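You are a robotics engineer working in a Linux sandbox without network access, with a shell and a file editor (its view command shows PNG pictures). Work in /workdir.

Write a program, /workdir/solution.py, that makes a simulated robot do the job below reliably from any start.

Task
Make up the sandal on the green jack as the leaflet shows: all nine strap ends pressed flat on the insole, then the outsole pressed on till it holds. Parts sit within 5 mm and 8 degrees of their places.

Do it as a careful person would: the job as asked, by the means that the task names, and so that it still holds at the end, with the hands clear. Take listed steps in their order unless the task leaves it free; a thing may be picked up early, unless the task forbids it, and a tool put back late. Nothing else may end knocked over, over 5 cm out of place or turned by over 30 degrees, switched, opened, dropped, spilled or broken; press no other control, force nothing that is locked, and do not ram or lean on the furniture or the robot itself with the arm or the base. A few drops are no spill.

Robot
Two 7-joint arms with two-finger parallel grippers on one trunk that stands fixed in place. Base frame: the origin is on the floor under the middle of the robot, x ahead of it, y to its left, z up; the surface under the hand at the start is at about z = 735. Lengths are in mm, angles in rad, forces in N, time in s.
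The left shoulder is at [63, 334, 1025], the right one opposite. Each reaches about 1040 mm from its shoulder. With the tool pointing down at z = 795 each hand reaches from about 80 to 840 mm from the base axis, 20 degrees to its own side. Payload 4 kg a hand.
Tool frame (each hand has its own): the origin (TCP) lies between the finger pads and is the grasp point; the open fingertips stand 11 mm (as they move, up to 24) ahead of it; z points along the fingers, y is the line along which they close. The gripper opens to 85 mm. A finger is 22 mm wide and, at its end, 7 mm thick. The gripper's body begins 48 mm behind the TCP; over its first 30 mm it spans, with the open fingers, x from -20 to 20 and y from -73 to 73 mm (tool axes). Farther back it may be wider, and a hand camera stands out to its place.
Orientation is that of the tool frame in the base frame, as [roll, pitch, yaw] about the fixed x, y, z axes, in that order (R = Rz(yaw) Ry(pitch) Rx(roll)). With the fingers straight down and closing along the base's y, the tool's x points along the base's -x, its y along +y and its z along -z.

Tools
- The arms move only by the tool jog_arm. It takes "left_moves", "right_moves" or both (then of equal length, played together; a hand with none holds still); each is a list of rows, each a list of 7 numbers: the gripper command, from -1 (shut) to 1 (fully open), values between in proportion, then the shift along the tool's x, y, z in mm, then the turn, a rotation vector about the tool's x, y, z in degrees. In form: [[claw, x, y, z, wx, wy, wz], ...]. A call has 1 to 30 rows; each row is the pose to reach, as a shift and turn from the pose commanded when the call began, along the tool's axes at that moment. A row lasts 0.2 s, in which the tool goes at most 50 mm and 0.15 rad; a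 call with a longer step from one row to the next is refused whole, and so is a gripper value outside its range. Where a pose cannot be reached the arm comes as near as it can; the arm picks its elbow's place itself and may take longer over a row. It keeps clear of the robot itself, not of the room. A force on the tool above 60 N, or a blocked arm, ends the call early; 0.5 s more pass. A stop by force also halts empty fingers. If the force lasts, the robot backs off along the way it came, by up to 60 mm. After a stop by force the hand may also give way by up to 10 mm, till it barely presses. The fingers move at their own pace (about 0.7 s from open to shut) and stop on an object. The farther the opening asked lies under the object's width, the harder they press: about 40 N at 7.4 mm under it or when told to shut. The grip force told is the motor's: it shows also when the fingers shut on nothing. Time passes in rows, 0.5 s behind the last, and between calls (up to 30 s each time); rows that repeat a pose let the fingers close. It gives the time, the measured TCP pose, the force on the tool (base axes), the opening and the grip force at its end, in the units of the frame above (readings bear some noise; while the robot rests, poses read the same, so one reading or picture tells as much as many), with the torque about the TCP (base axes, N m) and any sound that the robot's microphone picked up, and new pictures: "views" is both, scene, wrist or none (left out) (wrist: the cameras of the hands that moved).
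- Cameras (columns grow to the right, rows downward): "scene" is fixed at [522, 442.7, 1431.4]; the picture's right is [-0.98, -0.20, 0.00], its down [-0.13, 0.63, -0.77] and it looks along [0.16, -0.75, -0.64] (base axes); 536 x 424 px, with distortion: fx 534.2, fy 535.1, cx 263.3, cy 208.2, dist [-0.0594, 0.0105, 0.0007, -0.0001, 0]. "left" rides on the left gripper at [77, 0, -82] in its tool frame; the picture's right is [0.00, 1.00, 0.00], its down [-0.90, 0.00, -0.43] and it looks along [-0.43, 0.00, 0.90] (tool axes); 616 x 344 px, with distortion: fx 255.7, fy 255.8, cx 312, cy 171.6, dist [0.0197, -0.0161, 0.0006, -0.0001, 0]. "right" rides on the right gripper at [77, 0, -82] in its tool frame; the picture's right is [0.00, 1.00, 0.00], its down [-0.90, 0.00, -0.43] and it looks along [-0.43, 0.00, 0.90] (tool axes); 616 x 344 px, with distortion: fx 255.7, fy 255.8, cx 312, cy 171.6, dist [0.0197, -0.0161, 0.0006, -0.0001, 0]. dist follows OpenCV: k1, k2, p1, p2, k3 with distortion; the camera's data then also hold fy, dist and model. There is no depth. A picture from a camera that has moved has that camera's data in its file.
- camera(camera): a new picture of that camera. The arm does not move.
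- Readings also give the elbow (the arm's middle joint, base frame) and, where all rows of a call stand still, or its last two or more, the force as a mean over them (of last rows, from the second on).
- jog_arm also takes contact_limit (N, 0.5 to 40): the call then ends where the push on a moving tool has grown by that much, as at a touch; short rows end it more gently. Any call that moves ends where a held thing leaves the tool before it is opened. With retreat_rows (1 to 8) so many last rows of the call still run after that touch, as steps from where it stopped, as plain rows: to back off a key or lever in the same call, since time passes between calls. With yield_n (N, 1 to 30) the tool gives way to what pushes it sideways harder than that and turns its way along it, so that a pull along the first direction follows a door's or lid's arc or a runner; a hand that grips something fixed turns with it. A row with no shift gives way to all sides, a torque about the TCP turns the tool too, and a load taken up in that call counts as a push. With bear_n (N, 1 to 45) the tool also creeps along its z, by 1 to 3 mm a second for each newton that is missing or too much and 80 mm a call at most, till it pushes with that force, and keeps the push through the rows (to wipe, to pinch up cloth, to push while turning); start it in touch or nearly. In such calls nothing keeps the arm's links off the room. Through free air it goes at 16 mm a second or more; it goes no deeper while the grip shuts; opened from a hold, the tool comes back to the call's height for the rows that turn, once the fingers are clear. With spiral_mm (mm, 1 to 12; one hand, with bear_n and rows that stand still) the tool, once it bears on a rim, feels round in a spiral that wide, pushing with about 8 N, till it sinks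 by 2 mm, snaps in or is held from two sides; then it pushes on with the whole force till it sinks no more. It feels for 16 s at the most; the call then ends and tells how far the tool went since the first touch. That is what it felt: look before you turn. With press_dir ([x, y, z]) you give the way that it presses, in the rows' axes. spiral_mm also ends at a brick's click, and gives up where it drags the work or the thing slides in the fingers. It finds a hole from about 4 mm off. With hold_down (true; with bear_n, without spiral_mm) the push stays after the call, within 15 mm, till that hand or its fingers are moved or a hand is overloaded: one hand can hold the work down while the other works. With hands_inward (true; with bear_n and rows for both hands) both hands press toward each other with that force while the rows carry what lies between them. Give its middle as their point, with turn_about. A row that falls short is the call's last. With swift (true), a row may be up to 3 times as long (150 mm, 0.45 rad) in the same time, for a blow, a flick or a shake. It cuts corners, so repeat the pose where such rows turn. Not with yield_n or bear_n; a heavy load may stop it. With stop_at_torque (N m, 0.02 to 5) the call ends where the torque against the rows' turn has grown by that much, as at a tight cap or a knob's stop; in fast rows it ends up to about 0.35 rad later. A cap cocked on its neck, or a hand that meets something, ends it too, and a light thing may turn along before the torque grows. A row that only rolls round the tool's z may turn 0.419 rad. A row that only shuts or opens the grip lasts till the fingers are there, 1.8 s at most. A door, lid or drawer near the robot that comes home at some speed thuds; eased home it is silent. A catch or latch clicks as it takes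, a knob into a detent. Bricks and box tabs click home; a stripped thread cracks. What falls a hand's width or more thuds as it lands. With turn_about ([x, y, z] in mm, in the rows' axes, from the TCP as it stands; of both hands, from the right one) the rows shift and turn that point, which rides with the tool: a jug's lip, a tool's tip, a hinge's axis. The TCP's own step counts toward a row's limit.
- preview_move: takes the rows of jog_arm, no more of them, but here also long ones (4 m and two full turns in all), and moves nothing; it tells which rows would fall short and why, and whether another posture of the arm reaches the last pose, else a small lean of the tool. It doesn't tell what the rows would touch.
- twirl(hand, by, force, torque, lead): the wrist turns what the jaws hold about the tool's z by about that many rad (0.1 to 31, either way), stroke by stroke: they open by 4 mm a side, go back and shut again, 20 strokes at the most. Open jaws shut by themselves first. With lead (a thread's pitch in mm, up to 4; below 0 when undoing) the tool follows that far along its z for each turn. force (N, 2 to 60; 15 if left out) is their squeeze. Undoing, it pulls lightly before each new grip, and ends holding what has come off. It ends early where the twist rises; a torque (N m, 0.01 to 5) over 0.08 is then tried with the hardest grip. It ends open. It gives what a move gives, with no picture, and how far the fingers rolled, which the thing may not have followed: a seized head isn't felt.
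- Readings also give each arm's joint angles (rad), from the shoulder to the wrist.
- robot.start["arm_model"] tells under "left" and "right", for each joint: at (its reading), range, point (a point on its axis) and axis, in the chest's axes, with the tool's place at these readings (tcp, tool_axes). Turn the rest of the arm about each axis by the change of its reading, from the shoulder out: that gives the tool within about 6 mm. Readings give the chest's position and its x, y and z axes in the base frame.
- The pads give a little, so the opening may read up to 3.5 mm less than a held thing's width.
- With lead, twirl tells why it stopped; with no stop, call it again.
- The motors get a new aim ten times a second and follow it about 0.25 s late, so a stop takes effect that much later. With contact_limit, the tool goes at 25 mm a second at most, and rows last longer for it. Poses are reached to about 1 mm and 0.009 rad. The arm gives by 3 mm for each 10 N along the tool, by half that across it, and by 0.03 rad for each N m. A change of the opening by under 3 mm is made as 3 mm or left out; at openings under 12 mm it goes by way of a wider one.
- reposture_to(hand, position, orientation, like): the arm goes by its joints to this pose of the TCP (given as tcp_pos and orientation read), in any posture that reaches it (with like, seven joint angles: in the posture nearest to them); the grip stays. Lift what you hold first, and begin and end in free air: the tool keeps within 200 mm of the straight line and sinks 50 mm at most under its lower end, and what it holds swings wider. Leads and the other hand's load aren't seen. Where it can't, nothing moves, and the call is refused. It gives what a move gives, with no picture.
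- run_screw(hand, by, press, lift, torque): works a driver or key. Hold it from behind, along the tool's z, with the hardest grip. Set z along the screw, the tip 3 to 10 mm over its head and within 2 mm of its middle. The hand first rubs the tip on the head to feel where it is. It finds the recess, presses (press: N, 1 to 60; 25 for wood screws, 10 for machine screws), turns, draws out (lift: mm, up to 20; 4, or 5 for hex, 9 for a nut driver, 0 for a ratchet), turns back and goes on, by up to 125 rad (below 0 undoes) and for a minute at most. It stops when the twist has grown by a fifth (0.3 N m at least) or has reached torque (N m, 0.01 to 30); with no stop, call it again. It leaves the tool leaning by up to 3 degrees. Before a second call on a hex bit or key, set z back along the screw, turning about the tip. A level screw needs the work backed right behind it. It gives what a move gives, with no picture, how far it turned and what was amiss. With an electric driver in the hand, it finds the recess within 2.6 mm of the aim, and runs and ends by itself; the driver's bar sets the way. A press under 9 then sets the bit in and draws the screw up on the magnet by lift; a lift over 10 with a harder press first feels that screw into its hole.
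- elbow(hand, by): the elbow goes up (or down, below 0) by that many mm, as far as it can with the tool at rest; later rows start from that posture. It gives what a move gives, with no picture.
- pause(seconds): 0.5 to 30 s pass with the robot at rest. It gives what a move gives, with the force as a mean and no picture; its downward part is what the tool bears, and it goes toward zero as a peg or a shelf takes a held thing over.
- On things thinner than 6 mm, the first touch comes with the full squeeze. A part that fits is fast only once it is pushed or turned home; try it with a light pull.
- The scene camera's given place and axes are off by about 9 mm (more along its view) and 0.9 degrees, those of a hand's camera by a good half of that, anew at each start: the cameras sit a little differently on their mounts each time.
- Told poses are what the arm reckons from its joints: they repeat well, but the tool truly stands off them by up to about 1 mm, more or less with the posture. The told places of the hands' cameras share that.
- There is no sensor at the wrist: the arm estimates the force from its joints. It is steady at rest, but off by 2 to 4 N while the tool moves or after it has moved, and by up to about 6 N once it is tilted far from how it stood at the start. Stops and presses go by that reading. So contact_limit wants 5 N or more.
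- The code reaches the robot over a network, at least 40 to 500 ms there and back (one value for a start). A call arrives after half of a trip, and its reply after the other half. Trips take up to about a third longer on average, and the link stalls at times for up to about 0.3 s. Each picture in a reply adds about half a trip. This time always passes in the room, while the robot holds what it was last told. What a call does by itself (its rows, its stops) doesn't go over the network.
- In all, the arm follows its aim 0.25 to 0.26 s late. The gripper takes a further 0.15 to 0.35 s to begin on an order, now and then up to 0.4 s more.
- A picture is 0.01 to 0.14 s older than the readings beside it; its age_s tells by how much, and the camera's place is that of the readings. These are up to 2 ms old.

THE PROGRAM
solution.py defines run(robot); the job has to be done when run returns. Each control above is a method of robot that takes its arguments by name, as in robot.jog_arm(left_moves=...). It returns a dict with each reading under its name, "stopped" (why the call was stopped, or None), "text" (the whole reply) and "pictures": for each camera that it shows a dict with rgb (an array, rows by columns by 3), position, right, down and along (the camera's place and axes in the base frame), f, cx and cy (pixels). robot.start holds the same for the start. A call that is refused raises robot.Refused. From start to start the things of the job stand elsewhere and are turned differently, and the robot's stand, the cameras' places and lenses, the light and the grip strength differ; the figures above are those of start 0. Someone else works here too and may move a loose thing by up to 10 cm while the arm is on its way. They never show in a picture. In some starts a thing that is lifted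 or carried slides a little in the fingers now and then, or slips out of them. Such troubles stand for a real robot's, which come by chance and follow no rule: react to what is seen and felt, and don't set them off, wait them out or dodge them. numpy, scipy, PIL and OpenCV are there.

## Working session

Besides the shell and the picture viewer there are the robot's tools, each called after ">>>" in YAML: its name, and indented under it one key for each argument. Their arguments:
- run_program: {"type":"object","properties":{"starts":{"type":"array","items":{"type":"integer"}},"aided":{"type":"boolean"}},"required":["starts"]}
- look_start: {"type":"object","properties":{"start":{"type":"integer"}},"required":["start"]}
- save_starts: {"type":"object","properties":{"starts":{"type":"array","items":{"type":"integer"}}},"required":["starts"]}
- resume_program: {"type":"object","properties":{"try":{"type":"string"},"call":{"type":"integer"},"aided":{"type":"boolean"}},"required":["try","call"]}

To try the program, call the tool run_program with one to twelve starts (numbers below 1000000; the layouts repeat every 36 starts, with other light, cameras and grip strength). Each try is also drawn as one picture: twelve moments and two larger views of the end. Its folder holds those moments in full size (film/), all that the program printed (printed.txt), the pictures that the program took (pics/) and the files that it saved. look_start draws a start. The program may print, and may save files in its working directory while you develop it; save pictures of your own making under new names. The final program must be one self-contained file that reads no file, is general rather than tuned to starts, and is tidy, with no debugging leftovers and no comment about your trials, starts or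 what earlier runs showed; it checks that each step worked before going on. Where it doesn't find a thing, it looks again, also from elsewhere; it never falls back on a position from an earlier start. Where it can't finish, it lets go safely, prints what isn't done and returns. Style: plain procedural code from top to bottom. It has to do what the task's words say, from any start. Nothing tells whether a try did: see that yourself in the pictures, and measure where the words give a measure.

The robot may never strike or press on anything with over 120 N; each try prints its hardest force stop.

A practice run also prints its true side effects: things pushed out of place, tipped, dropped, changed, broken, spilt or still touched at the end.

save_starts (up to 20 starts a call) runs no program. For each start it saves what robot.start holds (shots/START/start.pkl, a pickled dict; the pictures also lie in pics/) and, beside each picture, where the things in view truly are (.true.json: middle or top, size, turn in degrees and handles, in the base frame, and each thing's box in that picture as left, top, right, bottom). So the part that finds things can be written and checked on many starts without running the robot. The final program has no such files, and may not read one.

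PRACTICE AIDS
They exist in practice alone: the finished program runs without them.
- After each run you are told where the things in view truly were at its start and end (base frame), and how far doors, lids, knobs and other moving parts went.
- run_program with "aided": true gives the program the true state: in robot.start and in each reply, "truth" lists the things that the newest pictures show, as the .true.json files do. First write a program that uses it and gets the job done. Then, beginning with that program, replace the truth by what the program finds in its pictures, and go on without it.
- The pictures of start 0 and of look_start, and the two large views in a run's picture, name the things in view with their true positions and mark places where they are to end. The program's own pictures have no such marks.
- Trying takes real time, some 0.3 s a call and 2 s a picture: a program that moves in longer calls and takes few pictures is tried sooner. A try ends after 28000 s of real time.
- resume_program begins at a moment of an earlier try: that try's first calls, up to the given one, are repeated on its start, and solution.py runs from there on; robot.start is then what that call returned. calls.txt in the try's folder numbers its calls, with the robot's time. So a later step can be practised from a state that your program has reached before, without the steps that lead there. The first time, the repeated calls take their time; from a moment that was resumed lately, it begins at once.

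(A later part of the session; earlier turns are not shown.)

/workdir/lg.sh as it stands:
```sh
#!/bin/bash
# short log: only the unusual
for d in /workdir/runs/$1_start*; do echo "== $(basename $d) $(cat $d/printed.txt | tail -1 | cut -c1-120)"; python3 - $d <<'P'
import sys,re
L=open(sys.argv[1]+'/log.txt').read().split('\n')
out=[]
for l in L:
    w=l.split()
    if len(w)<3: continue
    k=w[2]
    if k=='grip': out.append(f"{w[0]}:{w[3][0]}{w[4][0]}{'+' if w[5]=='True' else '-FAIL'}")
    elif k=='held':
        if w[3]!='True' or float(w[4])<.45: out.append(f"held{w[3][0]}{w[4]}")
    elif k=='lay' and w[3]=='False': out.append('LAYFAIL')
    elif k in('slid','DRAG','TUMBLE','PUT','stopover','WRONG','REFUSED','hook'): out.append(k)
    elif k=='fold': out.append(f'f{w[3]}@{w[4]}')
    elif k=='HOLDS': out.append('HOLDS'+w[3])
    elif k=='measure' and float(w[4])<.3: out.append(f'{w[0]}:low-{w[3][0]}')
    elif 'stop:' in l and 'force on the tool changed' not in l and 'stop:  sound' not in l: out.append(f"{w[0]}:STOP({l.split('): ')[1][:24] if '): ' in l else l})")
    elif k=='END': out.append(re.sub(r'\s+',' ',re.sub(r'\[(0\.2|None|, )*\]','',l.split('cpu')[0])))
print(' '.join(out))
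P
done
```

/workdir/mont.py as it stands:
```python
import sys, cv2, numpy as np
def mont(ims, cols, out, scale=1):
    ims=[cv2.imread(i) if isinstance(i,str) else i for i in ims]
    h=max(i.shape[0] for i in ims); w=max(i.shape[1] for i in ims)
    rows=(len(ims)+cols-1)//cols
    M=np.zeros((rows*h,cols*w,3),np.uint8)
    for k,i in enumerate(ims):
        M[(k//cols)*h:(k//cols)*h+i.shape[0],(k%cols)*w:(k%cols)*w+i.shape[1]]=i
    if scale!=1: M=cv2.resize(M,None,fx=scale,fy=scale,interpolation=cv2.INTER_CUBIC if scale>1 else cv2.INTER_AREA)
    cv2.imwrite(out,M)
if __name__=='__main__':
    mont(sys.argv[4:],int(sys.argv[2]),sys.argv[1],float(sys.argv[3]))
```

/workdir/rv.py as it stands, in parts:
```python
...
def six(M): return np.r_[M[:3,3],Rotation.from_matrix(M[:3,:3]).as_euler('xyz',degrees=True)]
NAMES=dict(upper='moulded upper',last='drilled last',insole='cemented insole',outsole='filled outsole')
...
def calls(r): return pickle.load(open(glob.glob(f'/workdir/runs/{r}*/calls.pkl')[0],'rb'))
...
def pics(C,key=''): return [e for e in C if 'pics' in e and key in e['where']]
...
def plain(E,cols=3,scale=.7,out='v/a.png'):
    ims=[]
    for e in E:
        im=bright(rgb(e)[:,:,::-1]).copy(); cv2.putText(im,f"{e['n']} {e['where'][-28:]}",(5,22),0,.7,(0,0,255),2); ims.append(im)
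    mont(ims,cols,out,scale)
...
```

>>> run_program:
  starts: [3024,3026,3027,3028,3029,3031]
  aided: true

```text
start 3024: the program ran to its end; ended at 477 s after 206 calls; force stops 0; side effects: none; picture: runs/049_start3024/film.png
truly, at the start (base frame, mm): moulded upper middle [567.0, -36.0, 769.0], turned -157.0 degrees; drilled last middle [536.0, -341.0, 786.0], turned -38.0 degrees; cemented insole middle [759.0, -328.0, 749.0], turned -123.0 degrees; filled outsole middle [824.0, -131.0, 742.0], turned 102.0 degrees; peg block middle [517.0, -327.0, 753.0], turned -38.0 degrees; left footbed middle [593.0, -507.0, 750.0], turned -6.0 degrees; rib rest middle [593.0, -507.0, 741.0], turned -6.0 degrees; fifth strap end middle [503.0, -45.0, 810.0], turned to 125.0 degrees (shut 0.0, open 125.0); sixth strap end middle [517.0, -24.0, 810.0], turned to 125.0 degrees (shut 0.0, open 125.0); fourth strap end middle [500.0, -75.0, 810.0], turned to 125.0 degrees (shut 0.0, open 125.0); seventh strap end middle [538.0, -10.0, 810.0], turned to 125.0 degrees (shut 0.0, open 125.0); third strap end middle [527.0, -90.0, 810.0], turned to 125.0 degrees (shut 0.0, open 125.0); left tread sole middle [583.0, -607.0, 742.0], turned -6.0 degrees; second strap end middle [551.0, -84.0, 810.0], turned to 125.0 degrees (shut 0.0, open 125.0); left toe strap middle [722.0, -516.0, 759.0], turned -6.0 degrees; eighth strap end middle [580.0, 2.0, 811.0], turned to 125.0 degrees (shut 0.0, open 125.0)
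truly, at the end (base frame, mm): moulded upper middle [635.0, -135.0, 793.0], turned -18.0 degrees; drilled last middle [536.0, -341.0, 786.0], turned -38.0 degrees; cemented insole middle [759.0, -328.0, 749.0], turned -123.0 degrees; filled outsole middle [824.0, -131.0, 742.0], turned 102.0 degrees; peg block middle [517.0, -327.0, 753.0], turned -38.0 degrees; left footbed middle [593.0, -507.0, 750.0], turned -6.0 degrees; rib rest middle [593.0, -507.0, 741.0], turned -6.0 degrees; left tread sole middle [583.0, -607.0, 742.0], turned -6.0 degrees
truly, parts that move: fifth strap end turns from 0 (shut) to 125 (open) degrees: 125 at the start, 124.2 to 125 on the way, 124.2 at the end; sixth strap end turns from 0 (shut) to 125 (open) degrees: 125 at the start, 125 to 125 on the way, 125 at the end; fourth strap end turns from 0 (shut) to 125 (open) degrees: 125 at the start, 125 to 125 on the way, 125 at the end; seventh strap end turns from 0 (shut) to 125 (open) degrees: 125 at the start, 125 to 125 on the way, 125 at the end; third strap end turns from 0 (shut) to 125 (open) degrees: 125 at the start, 125 to 125.1 on the way, 125.1 at the end; second strap end turns from 0 (shut) to 125 (open) degrees: 125 at the start, 125 to 125 on the way, 125 at the end; eighth strap end turns from 0 (shut) to 125 (open) degrees: 125 at the start, 122.9 to 125 on the way, 122.9 at the end; first strap end turns from 0 (shut) to 125 (open) degrees: 125 at the start, 125 to 125 on the way, 125 at the end
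Stopped: the upper was not found. Not done: upper on the jack, last on the pin, insole on the last, strap ends flat, outsole pressed on.

start 3026: the program ran to its end; ended at 738 s after 355 calls; force stops 0; side effects: none; picture: runs/049_start3026/film.png
truly, at the start (base frame, mm): moulded upper middle [534.0, 167.0, 769.0], turned -92.0 degrees; drilled last middle [574.0, -201.0, 786.0], turned -15.0 degrees; cemented insole middle [775.0, -104.0, 749.0], turned -98.0 degrees; filled outsole middle [708.0, 145.0, 742.0], turned -101.0 degrees; eighth strap end middle [504.0, 194.0, 811.0], turned to 125.0 degrees (shut 0.0, open 125.0); seventh strap end middle [499.0, 151.0, 810.0], turned to 125.0 degrees (shut 0.0, open 125.0); ninth strap end middle [569.0, 192.0, 811.0], turned to 125.0 degrees (shut 0.0, open 125.0); sixth strap end middle [503.0, 126.0, 810.0], turned to 125.0 degrees (shut 0.0, open 125.0); first strap end middle [572.0, 155.0, 810.0], turned to 125.0 degrees (shut 0.0, open 125.0); second strap end middle [572.0, 132.0, 810.0], turned to 125.0 degrees (shut 0.0, open 125.0); fifth strap end middle [516.0, 104.0, 810.0], turned to 125.0 degrees (shut 0.0, open 125.0); third strap end middle [567.0, 108.0, 810.0], turned to 125.0 degrees (shut 0.0, open 125.0); fourth strap end middle [542.0, 89.0, 810.0], turned to 125.0 degrees (shut 0.0, open 125.0); toe rest middle [553.0, 103.0, 753.0], turned 25.0 degrees; polishing cloth middle [486.0, 398.0, 755.0], its own corners [[438.0, 508.0, 738.0], [480.0, 414.0, 736.0], [598.0, 314.0, 736.0], [432.0, 426.0, 748.0]], 20% lying open; peg block middle [551.0, -196.0, 753.0], turned -15.0 degrees
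truly, at the end (base frame, mm): moulded upper middle [629.0, -22.0, 819.0], turned 12.0 degrees; drilled last middle [626.0, -21.0, 816.0], turned 12.0 degrees; cemented insole middle [699.0, -20.0, 862.0], turned -161.0 degrees; filled outsole middle [708.0, 145.0, 742.0], turned -101.0 degrees; polishing cloth middle [486.0, 398.0, 755.0], its own corners [[438.0, 508.0, 738.0], [480.0, 414.0, 736.0], [598.0, 314.0, 736.0], [432.0, 426.0, 748.0]], 20% lying open; wax stick middle [572.0, 624.0, 764.0], turned -77.0 degrees; cream jar middle [557.0, 692.0, 755.0], turned 103.0 degrees; shoe brush middle [534.0, 789.0, 752.0], turned -77.0 degrees
truly, parts that move: eighth strap end turns from 0 (shut) to 125 (open) degrees: 125 at the start, 123.7 to 125 on the way, 123.7 at the end; seventh strap end turns from 0 (shut) to 125 (open) degrees: 125 at the start, 125 to 125 on the way, 125 at the end; ninth strap end turns from 0 (shut) to 125 (open) degrees: 125 at the start, 125 to 125 on the way, 125 at the end; sixth strap end turns from 0 (shut) to 125 (open) degrees: 125 at the start, 125 to 125 on the way, 125 at the end; first strap end turns from 0 (shut) to 125 (open) degrees: 125 at the start, 125 to 125 on the way, 125 at the end; second strap end turns from 0 (shut) to 125 (open) degrees: 125 at the start, 125 to 125 on the way, 125 at the end; fifth strap end turns from 0 (shut) to 125 (open) degrees: 125 at the start, 125 to 137.7 on the way, 137.7 at the end; third strap end turns from 0 (shut) to 125 (open) degrees: 125 at the start, 125 to 125 on the way, 125 at the end
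Stopped: the insole was not found. Not done: insole on the last, strap ends flat, outsole pressed on.

start 3027: the program ran to its end; ended at 1075 s after 546 calls; force stops 0; side effects: none; picture: runs/049_start3027/film.png
truly, at the start (base frame, mm): moulded upper middle [444.0, -80.0, 769.0], turned -15.0 degrees; drilled last middle [531.0, -241.0, 786.0], turned 23.0 degrees; cemented insole middle [741.0, -267.0, 749.0], turned -51.0 degrees; filled outsole middle [785.0, -11.0, 742.0], turned 94.0 degrees; peg block middle [510.0, -251.0, 753.0], turned 23.0 degrees; sixth strap end middle [476.0, -121.0, 810.0], turned to 125.0 degrees (shut 0.0, open 125.0); seventh strap end middle [451.0, -119.0, 810.0], turned to 125.0 degrees (shut 0.0, open 125.0); second strap end middle [486.0, -52.0, 810.0], turned to 125.0 degrees (shut 0.0, open 125.0); third strap end middle [509.0, -63.0, 810.0], turned to 125.0 degrees (shut 0.0, open 125.0); fifth strap end middle [500.0, -113.0, 810.0], turned to 125.0 degrees (shut 0.0, open 125.0); first strap end middle [464.0, -46.0, 810.0], turned to 125.0 degrees (shut 0.0, open 125.0); fourth strap end middle [521.0, -91.0, 810.0], turned to 125.0 degrees (shut 0.0, open 125.0); ninth strap end middle [428.0, -41.0, 811.0], turned to 125.0 degrees (shut 0.0, open 125.0); eighth strap end middle [411.0, -103.0, 811.0], turned to 125.0 degrees (shut 0.0, open 125.0); left footbed middle [616.0, -412.0, 750.0], turned 6.0 degrees; rib rest middle [616.0, -412.0, 741.0], turned 6.0 degrees
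truly, at the end (base frame, mm): moulded upper middle [624.0, -112.0, 819.0], turned 5.0 degrees; drilled last middle [622.0, -110.0, 816.0], turned 4.0 degrees; filled outsole middle [622.0, -111.0, 860.0], turned 6.0 degrees; polishing cloth middle [534.0, 323.0, 755.0], its own corners [[501.0, 438.0, 738.0], [531.0, 340.0, 736.0], [635.0, 225.0, 736.0], [484.0, 358.0, 748.0]], 20% lying open; wax stick middle [648.0, 536.0, 764.0], turned -84.0 degrees; left tread sole middle [626.0, -511.0, 742.0], turned 6.0 degrees; left footbed middle [616.0, -412.0, 750.0], turned 6.0 degrees; small punch middle [306.0, 834.0, 765.0], turned -84.0 degrees; rib rest middle [616.0, -412.0, 741.0], turned 6.0 degrees; small punch middle [349.0, 838.0, 765.0], turned -84.0 degrees; cream jar middle [642.0, 606.0, 755.0], turned 96.0 degrees; peg block middle [510.0, -251.0, 753.0], turned 23.0 degrees; medium punch middle [393.0, 842.0, 765.0], turned -84.0 degrees; shoe brush middle [632.0, 705.0, 752.0], turned -84.0 degrees; punch rack middle [326.0, 856.0, 746.0], turned -84.0 degrees
truly, parts that move: sixth strap end turns from 0 (shut) to 125 (open) degrees: 125 at the start, -0.7 to 125 on the way, 0.2 at the end; seventh strap end turns from 0 (shut) to 125 (open) degrees: 125 at the start, -0.5 to 125 on the way, 0.2 at the end; second strap end turns from 0 (shut) to 125 (open) degrees: 125 at the start, -0.4 to 125.1 on the way, 0.2 at the end; third strap end turns from 0 (shut) to 125 (open) degrees: 125 at the start, -0.3 to 125.1 on the way, 0.2 at the end; fifth strap end turns from 0 (shut) to 125 (open) degrees: 125 at the start, -0.6 to 125 on the way, 0.2 at the end; first strap end turns from 0 (shut) to 125 (open) degrees: 125 at the start, -1 to 125 on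 the way, 0.2 at the end; fourth strap end turns from 0 (shut) to 125 (open) degrees: 125 at the start, -0.4 to 125.1 on the way, 0.2 at the end; ninth strap end turns from 0 (shut) to 125 (open) degrees: 125 at the start, -0.2 to 125 on the way, 0.2 at the end
The sandal is made up.

start 3028: the program ran to its end; ended at 747 s after 331 calls; force stops 0; side effects: jack upper on the floor; picture: runs/049_start3028/film.png
truly, at the start (base frame, mm): moulded upper middle [540.0, -59.0, 770.0], turned 27.0 degrees; drilled last middle [577.0, -268.0, 786.0], turned 33.0 degrees; cemented insole middle [753.0, -289.0, 749.0], turned -68.0 degrees; filled outsole middle [821.0, -36.0, 742.0], turned 105.0 degrees; ninth strap end middle [534.0, -45.0, 827.0], turned to 125.0 degrees (shut 0.0, open 125.0); first strap end middle [560.0, -26.0, 811.0], turned to 125.0 degrees (shut 0.0, open 125.0); second strap end middle [579.0, -17.0, 800.0], turned to 125.0 degrees (shut 0.0, open 125.0); third strap end middle [599.0, -10.0, 787.0], turned to 125.0 degrees (shut 0.0, open 125.0); eighth strap end middle [551.0, -103.0, 806.0], turned to 125.0 degrees (shut 0.0, open 125.0); toe rest middle [560.0, 3.0, 753.0], turned 0.0 degrees; seventh strap end middle [586.0, -89.0, 783.0], turned to 124.7 degrees (shut 0.0, open 125.0); fourth strap end middle [621.0, -25.0, 770.0], turned to 125.0 degrees (shut 0.0, open 125.0); sixth strap end middle [604.0, -75.0, 773.0], turned to 125.0 degrees (shut 0.0, open 125.0); fifth strap end middle [617.0, -54.0, 768.0], turned to 125.0 degrees (shut 0.0, open 125.0); peg block middle [558.0, -281.0, 753.0], turned 33.0 degrees; polishing cloth middle [615.0, 316.0, 755.0], its own corners [[590.0, 433.0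, 738.0], [613.0, 333.0, 736.0], [708.0, 211.0, 736.0], [567.0, 354.0, 748.0]], 20% lying open
truly, at the end (base frame, mm): drilled last middle [577.0, -268.0, 786.0], turned 33.0 degrees; cemented insole middle [753.0, -289.0, 749.0], turned -68.0 degrees; filled outsole middle [652.0, -29.0, 781.0], turned 110.0 degrees; left tread sole middle [644.0, -523.0, 742.0], turned 1.0 degrees; peg block middle [558.0, -281.0, 753.0], turned 33.0 degrees; left footbed middle [642.0, -423.0, 750.0], turned 1.0 degrees; rib rest middle [641.0, -423.0, 741.0], turned 1.0 degrees; polishing cloth middle [615.0, 316.0, 755.0], its own corners [[590.0, 433.0, 738.0], [613.0, 333.0, 736.0], [708.0, 211.0, 736.0], [567.0, 354.0, 748.0]], 20% lying open
truly, parts that move: ninth strap end turns from 0 (shut) to 125 (open) degrees: 125 at the start, 125 to 125 on the way, 125 at the end; first strap end turns from 0 (shut) to 125 (open) degrees: 125 at the start, 125 to 125 on the way, 125 at the end; second strap end turns from 0 (shut) to 125 (open) degrees: 125 at the start, 125 to 125.5 on the way, 125.5 at the end; third strap end turns from 0 (shut) to 125 (open) degrees: 125 at the start, 125 to 147.6 on the way, 140.8 at the end; eighth strap end turns from 0 (shut) to 125 (open) degrees: 125 at the start, 125 to 125 on the way, 125 at the end; seventh strap end turns from 0 (shut) to 125 (open) degrees: 124.7 at the start, 124.7 to 124.7 on the way, 124.7 at the end; fourth strap end turns from 0 (shut) to 125 (open) degrees: 125 at the start, 125 to 139.9 on the way, 139.9 at the end; sixth strap end turns from 0 (shut) to 125 (open) degrees: 125 at the start, 125 to 125 on the way, 125 at the end
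Stopped: the upper was not found. Not done: upper on the jack, last on the pin, insole on the last, strap ends flat, outsole pressed on.

start 3029: the program ran to its end; ended at 571 s after 237 calls; force stops 0; side effects: jack upper on the floor; picture: runs/049_start3029/film.png
truly, at the start (base frame, mm): moulded upper middle [533.0, 36.0, 765.0], turned 11.0 degrees; drilled last middle [526.0, -292.0, 786.0], turned 1.0 degrees; cemented insole middle [681.0, -358.0, 749.0], turned -67.0 degrees; filled outsole middle [770.0, -103.0, 742.0], turned -86.0 degrees; eighth strap end middle [504.0, 58.0, 810.0], turned to 125.0 degrees (shut 0.0, open 125.0); seventh strap end middle [547.0, 64.0, 812.0], turned to 125.0 degrees (shut 0.0, open 125.0); sixth strap end middle [571.0, 70.0, 806.0], turned to 125.0 degrees (shut 0.0, open 125.0); fifth strap end middle [590.0, 79.0, 792.0], turned to 125.0 degrees (shut 0.0, open 125.0); ninth strap end middle [497.0, 80.0, 750.0], turned to 125.0 degrees (shut 0.0, open 125.0); first strap end middle [532.0, 88.0, 744.0], turned to 123.2 degrees (shut 0.0, open 125.0); fourth strap end middle [601.0, 91.0, 767.0], turned to 125.0 degrees (shut 0.0, open 125.0); second strap end middle [554.0, 93.0, 743.0], turned to 125.0 degrees (shut 0.0, open 125.0); third strap end middle [579.0, 96.0, 745.0], turned to 125.0 degrees (shut 0.0, open 125.0); toe rest middle [539.0, -44.0, 753.0], turned 24.0 degrees; peg block middle [503.0, -293.0, 753.0], turned 1.0 degrees; polishing cloth middle [592.0, 236.0, 755.0], its own corners [[577.0, 355.0, 738.0], [592.0, 253.0, 736.0], [677.0, 124.0, 736.0], [548.0, 278.0, 748.0]], 20% lying open
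truly, at the end (base frame, mm): drilled last middle [526.0, -292.0, 786.0], turned 1.0 degrees; cemented insole middle [681.0, -358.0, 749.0], turned -67.0 degrees; filled outsole middle [770.0, -103.0, 742.0], turned -86.0 degrees; left footbed middle [561.0, -503.0, 750.0], turned -3.0 degrees; rib rest middle [560.0, -503.0, 741.0], turned -3.0 degrees; left tread sole middle [555.0, -603.0, 742.0], turned -3.0 degrees; peg block middle [503.0, -293.0, 753.0], turned 1.0 degrees; left toe strap middle [690.0, -505.0, 759.0], turned -3.0 degrees
truly, parts that move: eighth strap end turns from 0 (shut) to 125 (open) degrees: 125 at the start, 125 to 125 on the way, 125 at the end; seventh strap end turns from 0 (shut) to 125 (open) degrees: 125 at the start, 125 to 125 on the way, 125 at the end; sixth strap end turns from 0 (shut) to 125 (open) degrees: 125 at the start, 125 to 125 on the way, 125 at the end; fifth strap end turns from 0 (shut) to 125 (open) degrees: 125 at the start, 125 to 125 on the way, 125 at the end; ninth strap end turns from 0 (shut) to 125 (open) degrees: 125 at the start, 125 to 125 on the way, 125 at the end; first strap end turns from 0 (shut) to 125 (open) degrees: 123.2 at the start, 123.2 to 123.3 on the way, 123.3 at the end; fourth strap end turns from 0 (shut) to 125 (open) degrees: 125 at the start, 125 to 125 on the way, 125 at the end; second strap end turns from 0 (shut) to 125 (open) degrees: 125 at the start, 125 to 125 on the way, 125 at the end
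Stopped: the upper was not found. Not done: upper on the jack, last on the pin, insole on the last, strap ends flat, outsole pressed on.

start 3031: the program ran to its end; ended at 710 s after 361 calls; force stops 0; side effects: none; picture: runs/049_start3031/film.png
truly, at the start (base frame, mm): moulded upper middle [586.0, 19.0, 769.0], turned -18.0 degrees; drilled last middle [590.0, -352.0, 786.0], turned -24.0 degrees; cemented insole middle [745.0, -393.0, 749.0], turned -98.0 degrees; filled outsole middle [753.0, -89.0, 742.0], turned -81.0 degrees; ninth strap end middle [572.0, 59.0, 811.0], turned to 125.0 degrees (shut 0.0, open 125.0); eighth strap end middle [552.0, -2.0, 811.0], turned to 125.0 degrees (shut 0.0, open 125.0); first strap end middle [608.0, 52.0, 810.0], turned to 125.0 degrees (shut 0.0, open 125.0); seventh strap end middle [592.0, -19.0, 810.0], turned to 125.0 degrees (shut 0.0, open 125.0); second strap end middle [630.0, 45.0, 810.0], turned to 125.0 degrees (shut 0.0, open 125.0); sixth strap end middle [617.0, -23.0, 810.0], turned to 125.0 degrees (shut 0.0, open 125.0); third strap end middle [652.0, 33.0, 810.0], turned to 125.0 degrees (shut 0.0, open 125.0); fifth strap end middle [641.0, -16.0, 810.0], turned to 125.0 degrees (shut 0.0, open 125.0); fourth strap end middle [663.0, 4.0, 810.0], turned to 125.0 degrees (shut 0.0, open 125.0); left footbed middle [554.0, -502.0, 750.0], turned -4.0 degrees; rib rest middle [554.0, -501.0, 741.0], turned -4.0 degrees; peg block middle [568.0, -343.0, 753.0], turned -24.0 degrees
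truly, at the end (base frame, mm): moulded upper middle [612.0, -206.0, 820.0], turned -3.0 degrees; drilled last middle [611.0, -205.0, 817.0], turned -4.0 degrees; cemented insole middle [667.0, -278.0, 795.0], turned -80.0 degrees; filled outsole middle [753.0, -89.0, 742.0], turned -81.0 degrees; left footbed middle [554.0, -502.0, 750.0], turned -4.0 degrees; rib rest middle [554.0, -501.0, 741.0], turned -4.0 degrees; left tread sole middle [547.0, -601.0, 742.0], turned -4.0 degrees; peg block middle [568.0, -343.0, 753.0], turned -24.0 degrees; eighth strap end middle [585.0, -236.0, 862.0], turned to 125.0 degrees (shut 0.0, open 125.0); seventh strap end middle [628.0, -242.0, 859.0], turned to 125.0 degrees (shut 0.0, open 125.0); left toe strap middle [684.0, -506.0, 759.0], turned -4.0 degrees; sixth strap end middle [652.0, -239.0, 859.0], turned to 125.0 degrees (shut 0.0, open 125.0)
truly, parts that move: ninth strap end turns from 0 (shut) to 125 (open) degrees: 125 at the start, 124.4 to 125 on the way, 124.5 at the end; eighth strap end turns from 0 (shut) to 125 (open) degrees: 125 at the start, 125 to 125 on the way, 125 at the end; first strap end turns from 0 (shut) to 125 (open) degrees: 125 at the start, 125 to 125 on the way, 125 at the end; seventh strap end turns from 0 (shut) to 125 (open) degrees: 125 at the start, 125 to 125 on the way, 125 at the end; second strap end turns from 0 (shut) to 125 (open) degrees: 125 at the start, 124.9 to 125 on the way, 124.9 at the end; sixth strap end turns from 0 (shut) to 125 (open) degrees: 125 at the start, 125 to 125 on the way, 125 at the end; third strap end turns from 0 (shut) to 125 (open) degrees: 125 at the start, 115.6 to 125 on the way, 115.6 at the end; fifth strap end turns from 0 (shut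) to 125 (open) degrees: 125 at the start, 125 to 125 on the way, 125 at the end
Stopped: the insole was not found. Not done: insole on the last, strap ends flat, outsole pressed on.
```

```bash
cd /workdir && ./lg.sh 049; grep -h TUMBLE runs/049*/log.txt | cut -c1-120; cat > t.py <<'E'
from rv import *
E=[]
for s,n in ((3024,'upper'),(3026,'insole'),(3031,'insole'),(3028,'outsole')):
    C=calls(f'049_start{s}'); k=[e['n'] for e in C if 'put_back' in e['where']]; k=k[0] if s==3028 else k[-1]
    P=[e for e in pics(C,'close_views') if e['n']>k]
    E+=[P[2]]; print(P[2]['truth'][NAMES[n]], six(P[2]['world']['poses'][n]))
plain(E,2,.9)
E
python t.py
```

```text
== 049_start3024 Stopped: the upper was not found. Not done: upper on the jack, last on the pin, insole on the last, strap ends flat, out
stopover 59:ur+ TUMBLE PUT 77:low-u 83:low-u 83:low-u 115:low-u 115:low-u 147:low-u 147:low-u 180:low-u 180:low-u 206 477s END 
== 049_start3026 Stopped: the insole was not found. Not done: insole on the last, strap ends flat, outsole pressed on.
stopover 58:ur+ TUMBLE PUT 76:low-u 76:low-u 115:ur+ 149:lr+ stopover 181:ir+ TUMBLE PUT 201:low-i 201:low-i 265:low-i 355 738s END u[ 6.9 -2.9 84.7 -0.9] l[ 4.2 -1.2 81.7 -0.9] 
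== 049_start3027 The sandal is made up.
58:ur+ TUMBLE PUT 78:low-u 78:low-u 111:low-u 111:low-u 142:low-u 142:low-u 174:low-u 179:ul-FAIL 191:ul-FAIL 204:ul-FAIL 217:ul-FAIL 228:ul+ heldT0.40 heldT0.42 heldT0.42 265:lr+ 299:ir+ TUMBLE PUT 317:low-i 328:ir+ 429:ir+ slid 458:or+ TUMBLE PUT 477:low-o 491:ol+ 537:ol+ HOLDSTrue 546 1075s END u[ 7. -2.5 84.7 -0.6] l[ 5.2 -0.3 81.7 -1.6] i[ 5.1 -1.3 115.7 -0.6] o[ 5.1 -1.3 125.7 0.4] 
== 049_start3028 Stopped: the upper was not found. Not done: upper on the jack, last on the pin, insole on the last, strap ends flat, out
stopover stopover 61:ol+ TUMBLE PUT 79:low-o 79:low-o 119:low-u 159:ur+ TUMBLE PUT 177:low-u 177:low-u 209:low-u 209:low-u 241:low-u 241:low-u 273:low-u 273:low-u 305:low-u 305:low-u 331 747s END 
== 049_start3029 Stopped: the upper was not found. Not done: upper on the jack, last on the pin, insole on the last, strap ends flat, out
61:ur+ TUMBLE PUT 81:low-u 81:low-u 114:low-u 114:low-u 146:low-u 146:low-u 179:low-u 179:low-u 211:low-u 211:low-u 237 571s END 
== 049_start3031 Stopped: the insole was not found. Not done: insole on the last, strap ends flat, outsole pressed on.
58:ur+ TUMBLE PUT 77:low-u stopover 91:ul+ 120:ul+ 155:lr+ heldT0.43 188:ir+ TUMBLE PUT 206:low-i 206:low-i 238:low-i 238:low-i 270:low-i 270:low-i 303:low-i 303:low-i 335:low-i 335:low-i 361 710s END u[ 6.1 -0.4 85.5 1.9] l[ 5.2 0.3 82.7 0.4] [None, None, None, None, None, 125.0, 125.0, 125.0, None] 
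63 161s TUMBLE upper [ 581.5  -62.6 1009.  -136.2  -31.6   60.9]
62 165s TUMBLE upper [ 599.3   38.   988.1 -135.3   12.8 -172.8]
185 422s TUMBLE insole [ 678.   -55.6  976.8 -115.5  -41.8  141. ]
62 161s TUMBLE upper [ 484.9  -86.3  982.6 -141.4   45.1   76.3]
303 633s TUMBLE insole [ 685.  -192.6  924.9   11.6   -5.2   51.6]
462 899s TUMBLE outsole [700.5 -56.6 963.8 141.1  60.3 -84. ]
65 172s TUMBLE outsole [ 689.6  -81.4  953.3 -142.8  -52.3  114.8]
163 380s TUMBLE upper [ 610.6 -104.4 1012.3 -141.3  -47.6   49.3]
65 172s TUMBLE upper [ 590.6 -137.6 1018.9 -139.4  -29.2  165.5]
62 155s TUMBLE upper [ 591.   -21.5  988.8 -130.7  -16.3   85.8]
192 403s TUMBLE insole [ 683.3 -316.5  976.6  -87.4  -41.9   92.3]
{'name': 'moulded upper', 'centre': [635.0, -135.0, 793.0], 'size': [148.0, 73.0, 69.0], 'yaw': -18.0, 'tilt': 34, 'foot_top_z': [731.0, 854.0]} [ 484.7  -81.9  769.2   -0.4    0.  -157.3]
{'name': 'cemented insole', 'centre': [699.0, -20.0, 862.0], 'size': [143.0, 59.0, 4.0], 'yaw': -161.0, 'tilt': 139, 'foot_top_z': [819.0, 905.0]} [ 648.9 -151.3  750.1   -0.6   -0.6  -97.8]
{'name': 'cemented insole', 'centre': [667.0, -278.0, 795.0], 'size': [143.0, 59.0, 4.0], 'yaw': -80.0, 'tilt': 89, 'foot_top_z': [718.0, 871.0]} [ 620.8 -408.5  748.9   -0.3   -0.4  -97.7]
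{'name': 'filled outsole', 'centre': [625.0, -51.0, 791.0], 'size': [151.0, 67.0, 14.0], 'yaw': 126.0, 'tilt': 169, 'foot_top_z': [769.0, 814.0]} [643.4 -44.3 742.1   0.    0.  105.1]
```

View /workdir/v/a.png

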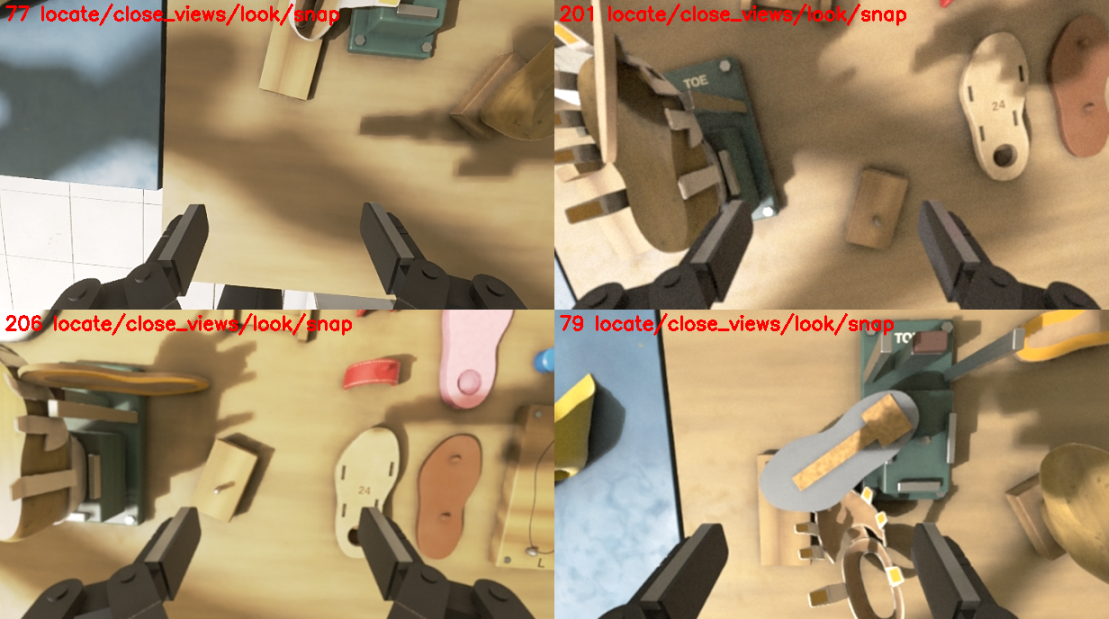

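```bash
cd /workdir && ls && wc -l p/*.py && cat mk.sh && cat drop.py x.py hook.py
```

```text
__pycache__
a.txt
b.txt
ba.py
calall.py
cam.py
cl.py
dl.py
drop.py
e1.py
e2.py
e3.py
ed.py
f.sh
final_046.py
fit.py
g.sh
hook.py
hook2.py
jack.pkl
jack_cam.pkl
jack_tcp.pkl
kin.py
layouts.pkl
lg.sh
lib0.py
lint.py
mcal.py
mjack.py
mk.sh
mklay.py
mlast.py
mlast2.py
mont.py
mupper.py
o0.txt
o1.txt
off.py
p
p_025
p_026
p_030
p_033
p_039
p_041
p_042
p_046
parts.pkl
parts2.pkl
pics
plantest.py
refit.py
res.py
resume.py
runs
rv.py
shots
solution.py
src
start0
straps.pkl
sv.py
t.py
t1.py
t2.py
t3.py
t4.py
t4_0.pkl
t4_1.pkl
t4s.py
t5.py
t6.py
t7.py
t_cal.py
t_cal2.py
t_cal3.py
t_cal4.py
t_cal5.py
t_cross.py
t_cross2.py
t_cross3.py
t_drop.py
t_false.py
t_fill.py
t_flip.py
t_last.py
t_lay.py
t_out.py
t_post.py
t_pred.py
t_press.py
t_press2.py
t_push.py
t_rose.py
t_slip.py
t_wb.py
t_wb2.py
t_wb3.py
t_wb4.py
truth.py
tt.py
upper.pkl
v
v.png
x.py
   65 p/a_head.py
  229 p/b_shapes.py
  342 p/c_see.py
  191 p/d_move.py
  162 p/e_plan.py
  140 p/f_find.py
  269 p/g_place.py
  112 p/h_press.py
   44 p/i_run.py
 1554 total
#!/bin/bash
cd /workdir; cat p/*.py "$@" > solution.py; python -m py_compile solution.py && wc -l solution.py


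# ===== practice: tumbled drops =====
_lay = lay
TODO = {}
RNG = None
def tumble(hand, seat, least):
    name, hold = world['held'][hand]
    here = tool(hand) @ hold
    hull = burden(hand)
    for k in range(20000):
        u = RNG.uniform(0.0, 0.75)
        P = frame(here[:3, 3] * (1 - u) + seat[:3, 3] * u); P[2, 3] = TABLE
        P[:3, :3] = Rotation.random(random_state=RNG).as_matrix()
        T = aloft(hand, P @ inv(hold), hull)
        if k == 19000: least = (0, 180)
        if least[0] < np.degrees(np.arccos(P[2, 2])) < least[1] and T[2, 2] < 0.15 and strain(hand, [T])[0] < 1: break
    else: say('no tumble'); T = tool(hand)
    say('TUMBLE', name, six(T @ hold))
    travel(hand, T)
    g = world['grip'][hand]
    move(hand, gap=85, hold=5)
    move(hand, raised(T, 40) @ frame((0, 0, -40)))
    if T[2, 2] > -0.5:
        ax = unit(np.cross(T[:3, 2], (0, 0, -1))); Q = tool(hand)
        move(hand, twist(Q[:3, 3], ax * 40) @ frame(-Q[:3, 3]) @ Q, hold=2)
    move(hand, gap=(g + 1) * 42.5, hold=5)
def lay(hand, seat):
    global RNG
    if RNG is None: RNG = np.random.default_rng(int(abs(world['mount']['left']).sum() * 1e4 + world['robot'].start['right_tcp_pos'][0] * 10) % 100000)
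    name = world['held'][hand][0]
    if name in TODO:
        tumble(hand, seat, TODO.pop(name)); return False
    return _lay(hand, seat)
TODO.update(upper=(120, 180), insole=(100, 180), outsole=(100, 180))


# ===== practice hook =====
import pickle, sys, traceback, time, copy
np.set_printoptions(precision=1, suppress=True, linewidth=200)
LOG = dict(calls=[], events=[], n=0, truth={})
NAMES = dict(upper='moulded upper', last='drilled last', insole='cemented insole', outsole='filled outsole')
ORD = 'first second third fourth fifth sixth seventh eighth ninth'.split()
TXT = open('log.txt', 'w')
def six(M): return np.r_[M[:3, 3], Rotation.from_matrix(M[:3, :3]).as_euler('xyz', degrees=True)]
def say(*a): print(LOG['n'], '%.0fs' % world['reading']['time'], *a, file=TXT, flush=True)
def where():
    return '/'.join(f.name for f in traceback.extract_stack() if f.name in globals() and f.name not in ('run', 'where', 'move', '_run'))
class Spy:
    def __init__(s, r): s.r = r; s.start = r.start; s.Refused = r.Refused
    def __getattr__(s, k):
        def f(**kw):
            try: r = getattr(s.r, k)(**kw)
            except s.Refused as e: say('REFUSED', k, e); raise
            LOG['n'] += 1
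            if r.get('truth'):
                LOG['truth'] = {t['name']: t for t in r['truth']}
            e = dict(n=LOG['n'], kind=k, where=where(), kw={a: b for a, b in kw.items()}, reply={a: b for a, b in r.items() if a not in ('pictures', 'truth')})
            if r.get('pictures'):
                e['pics'] = {h: dict(p, rgb=cv2.imencode('.png', p['rgb'])[1]) for h, p in r['pictures'].items()}
                e['truth'] = LOG['truth']; e['reading'] = {a: b for a, b in world['reading'].items() if a not in ('pictures', 'truth')}
                e['world'] = copy.deepcopy({a: world[a] for a in ('mount', 'mount_error', 'jack', 'poses', 'held', 'grip', 'gains') if a in world})
            LOG['calls'].append(e)
            if k == 'jog_arm':
                h = 'left' if 'left_moves' in kw else 'right'
                if r['stopped'] or r.get('sound') or 'bear_n' in kw: say('  ', e['where'], h, 'stop:', (r['stopped'] or '')[11:80], 'sound:', r.get('sound'), 'F', r[h + '_force'], 'at', r[h + '_tcp_pos'], 'gap', r[h + '_finger_gap'])
            return r
        return f
def true_pose(n, T=None):
    T = T or LOG['truth']
    if NAMES[n] not in T: return None
    t = T[NAMES[n]]; M = frame(t['centre'], (0, 0, t['yaw']))
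    if n == 'upper':
        A = [(0, 0, 0)]; B = [t['centre']]
        for o, s in zip(ORD, STRAPS):
            if o + ' strap end' in T: A.append((s[0], s[1], 34.5)); B.append(T[o + ' strap end']['pivot'])
        if len(A) > 3:
            A, B = np.array(A), np.array(B); M[:3, :3] = Rotation.align_vectors(B - B.mean(0), A - A.mean(0))[0].as_matrix(); M[:3, 3] = B.mean(0) - M[:3, :3] @ A.mean(0)
    return M
def err(n, P):
    T = true_pose(n)
    return '' if T is None else f"err {six(inv(T) @ P)} tilt {LOG['truth'][NAMES[n]]['tilt']}"
def rel(P): return six(inv(world['poses']['jack']) @ P)
def state():
    return ' '.join(f"{n[0]}{rel(true_pose(n))[[0, 1, 2, 5]]}" for n in ORDER if true_pose(n) is not None and norm(rel(true_pose(n))[:2]) < 40) + ' ' + str([LOG['truth'].get(o + ' strap end', {}).get('now') for o in ORD])
def wrap(name, after):
    g = globals()[name]
    def w(*a, **k):
        r = g(*a, **k)
        try: after(r, *a, **k)
        except Exception: say('hook', traceback.format_exc())
        return r
    globals()[name] = w
_agreement = agreement
def agreement(*a, **k):
    LOG['score'] = _agreement(*a, **k); return LOG['score']
wrap('search', lambda r, n, *a: say('search', n, '%.2f' % r[0], six(r[1]), err(n, r[1]) if n != 'jack' else ''))
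wrap('measure', lambda r, n, *a: say('measure', n, '%.2f' % r[0], 'rel', rel(r[1]), err(n, r[1])))
wrap('calibrate', lambda r, h, *a: say('calibrate', h, six(r)[[0, 1, 5]], six(world['mount_error'][h])))
def desc(g):
    G = g['taken']; return 'roll %.0f pitch %.0f yaw %.0f flip %d cost %.1f' % (np.degrees(np.arcsin(G[2,1])), np.degrees(np.arctan(G[2,0]/G[2,2])), np.degrees(np.arctan(-G[0,1]/(G[1,1]+1e-9))), G[0,0]<0, g['cost'])
wrap('drag', lambda r, *a: say('DRAG'))
wrap('put_back', lambda r, *a: say('PUT BACK'))
wrap('stopover', lambda r, *a: say('stopover', r['hand'], r['hand'] and (six(r['seat']), desc(r))))
wrap('grip', lambda r, n, g, *a: say('grip', n, g['hand'], r, 'score %.2f' % LOG['score'], 'gap', gap_of(g['hand']), world['reading'][g['hand'] + '_grasp_force'], desc(g)))
wrap('look_at_held', lambda r, h: say('held', r, '%.2f' % LOG.get('best', 0), 'gap', gap_of(h), 'rel', rel(tool(h) @ world['held'][h][1]), err(world['held'][h][0], tool(h) @ world['held'][h][1])))
wrap('lay', lambda r, *a: say('lay', r))
wrap('slide', lambda r, *a: say('slid'))
wrap('place', lambda r, n, *a: say('PLACED', n, state()))
wrap('presser', lambda r, *a: say('presser', r[0], six(r[1])[3:]))
wrap('fold', lambda r, h, st, s, d: (not r or d != .5) and say('fold', STRAPS.index(s), d, r))
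def _flat(r, s, views):
    t = LOG['truth'].get(ORD[STRAPS.index(s)] + ' strap end', {}).get('now')
    if t is not None and (abs(t) < 10) != r: say('WRONG FLAT', STRAPS.index(s), r, t)
wrap('lies_flat', _flat)
wrap('fold_ends', lambda r, *a: say('FOLDED', state()))
wrap('outsole_holds', lambda r, *a: say('HOLDS', r, state()))
wrap('best_of', lambda r, *a: LOG.update(best=r[0]))
_run = run
def run(robot):
    try: _run(Spy(robot))
    finally:
        say('END', state() if 'jack' in world['poses'] else '', 'cpu', time.process_time())
        pickle.dump(LOG['calls'], open('calls.pkl', 'wb'))
```

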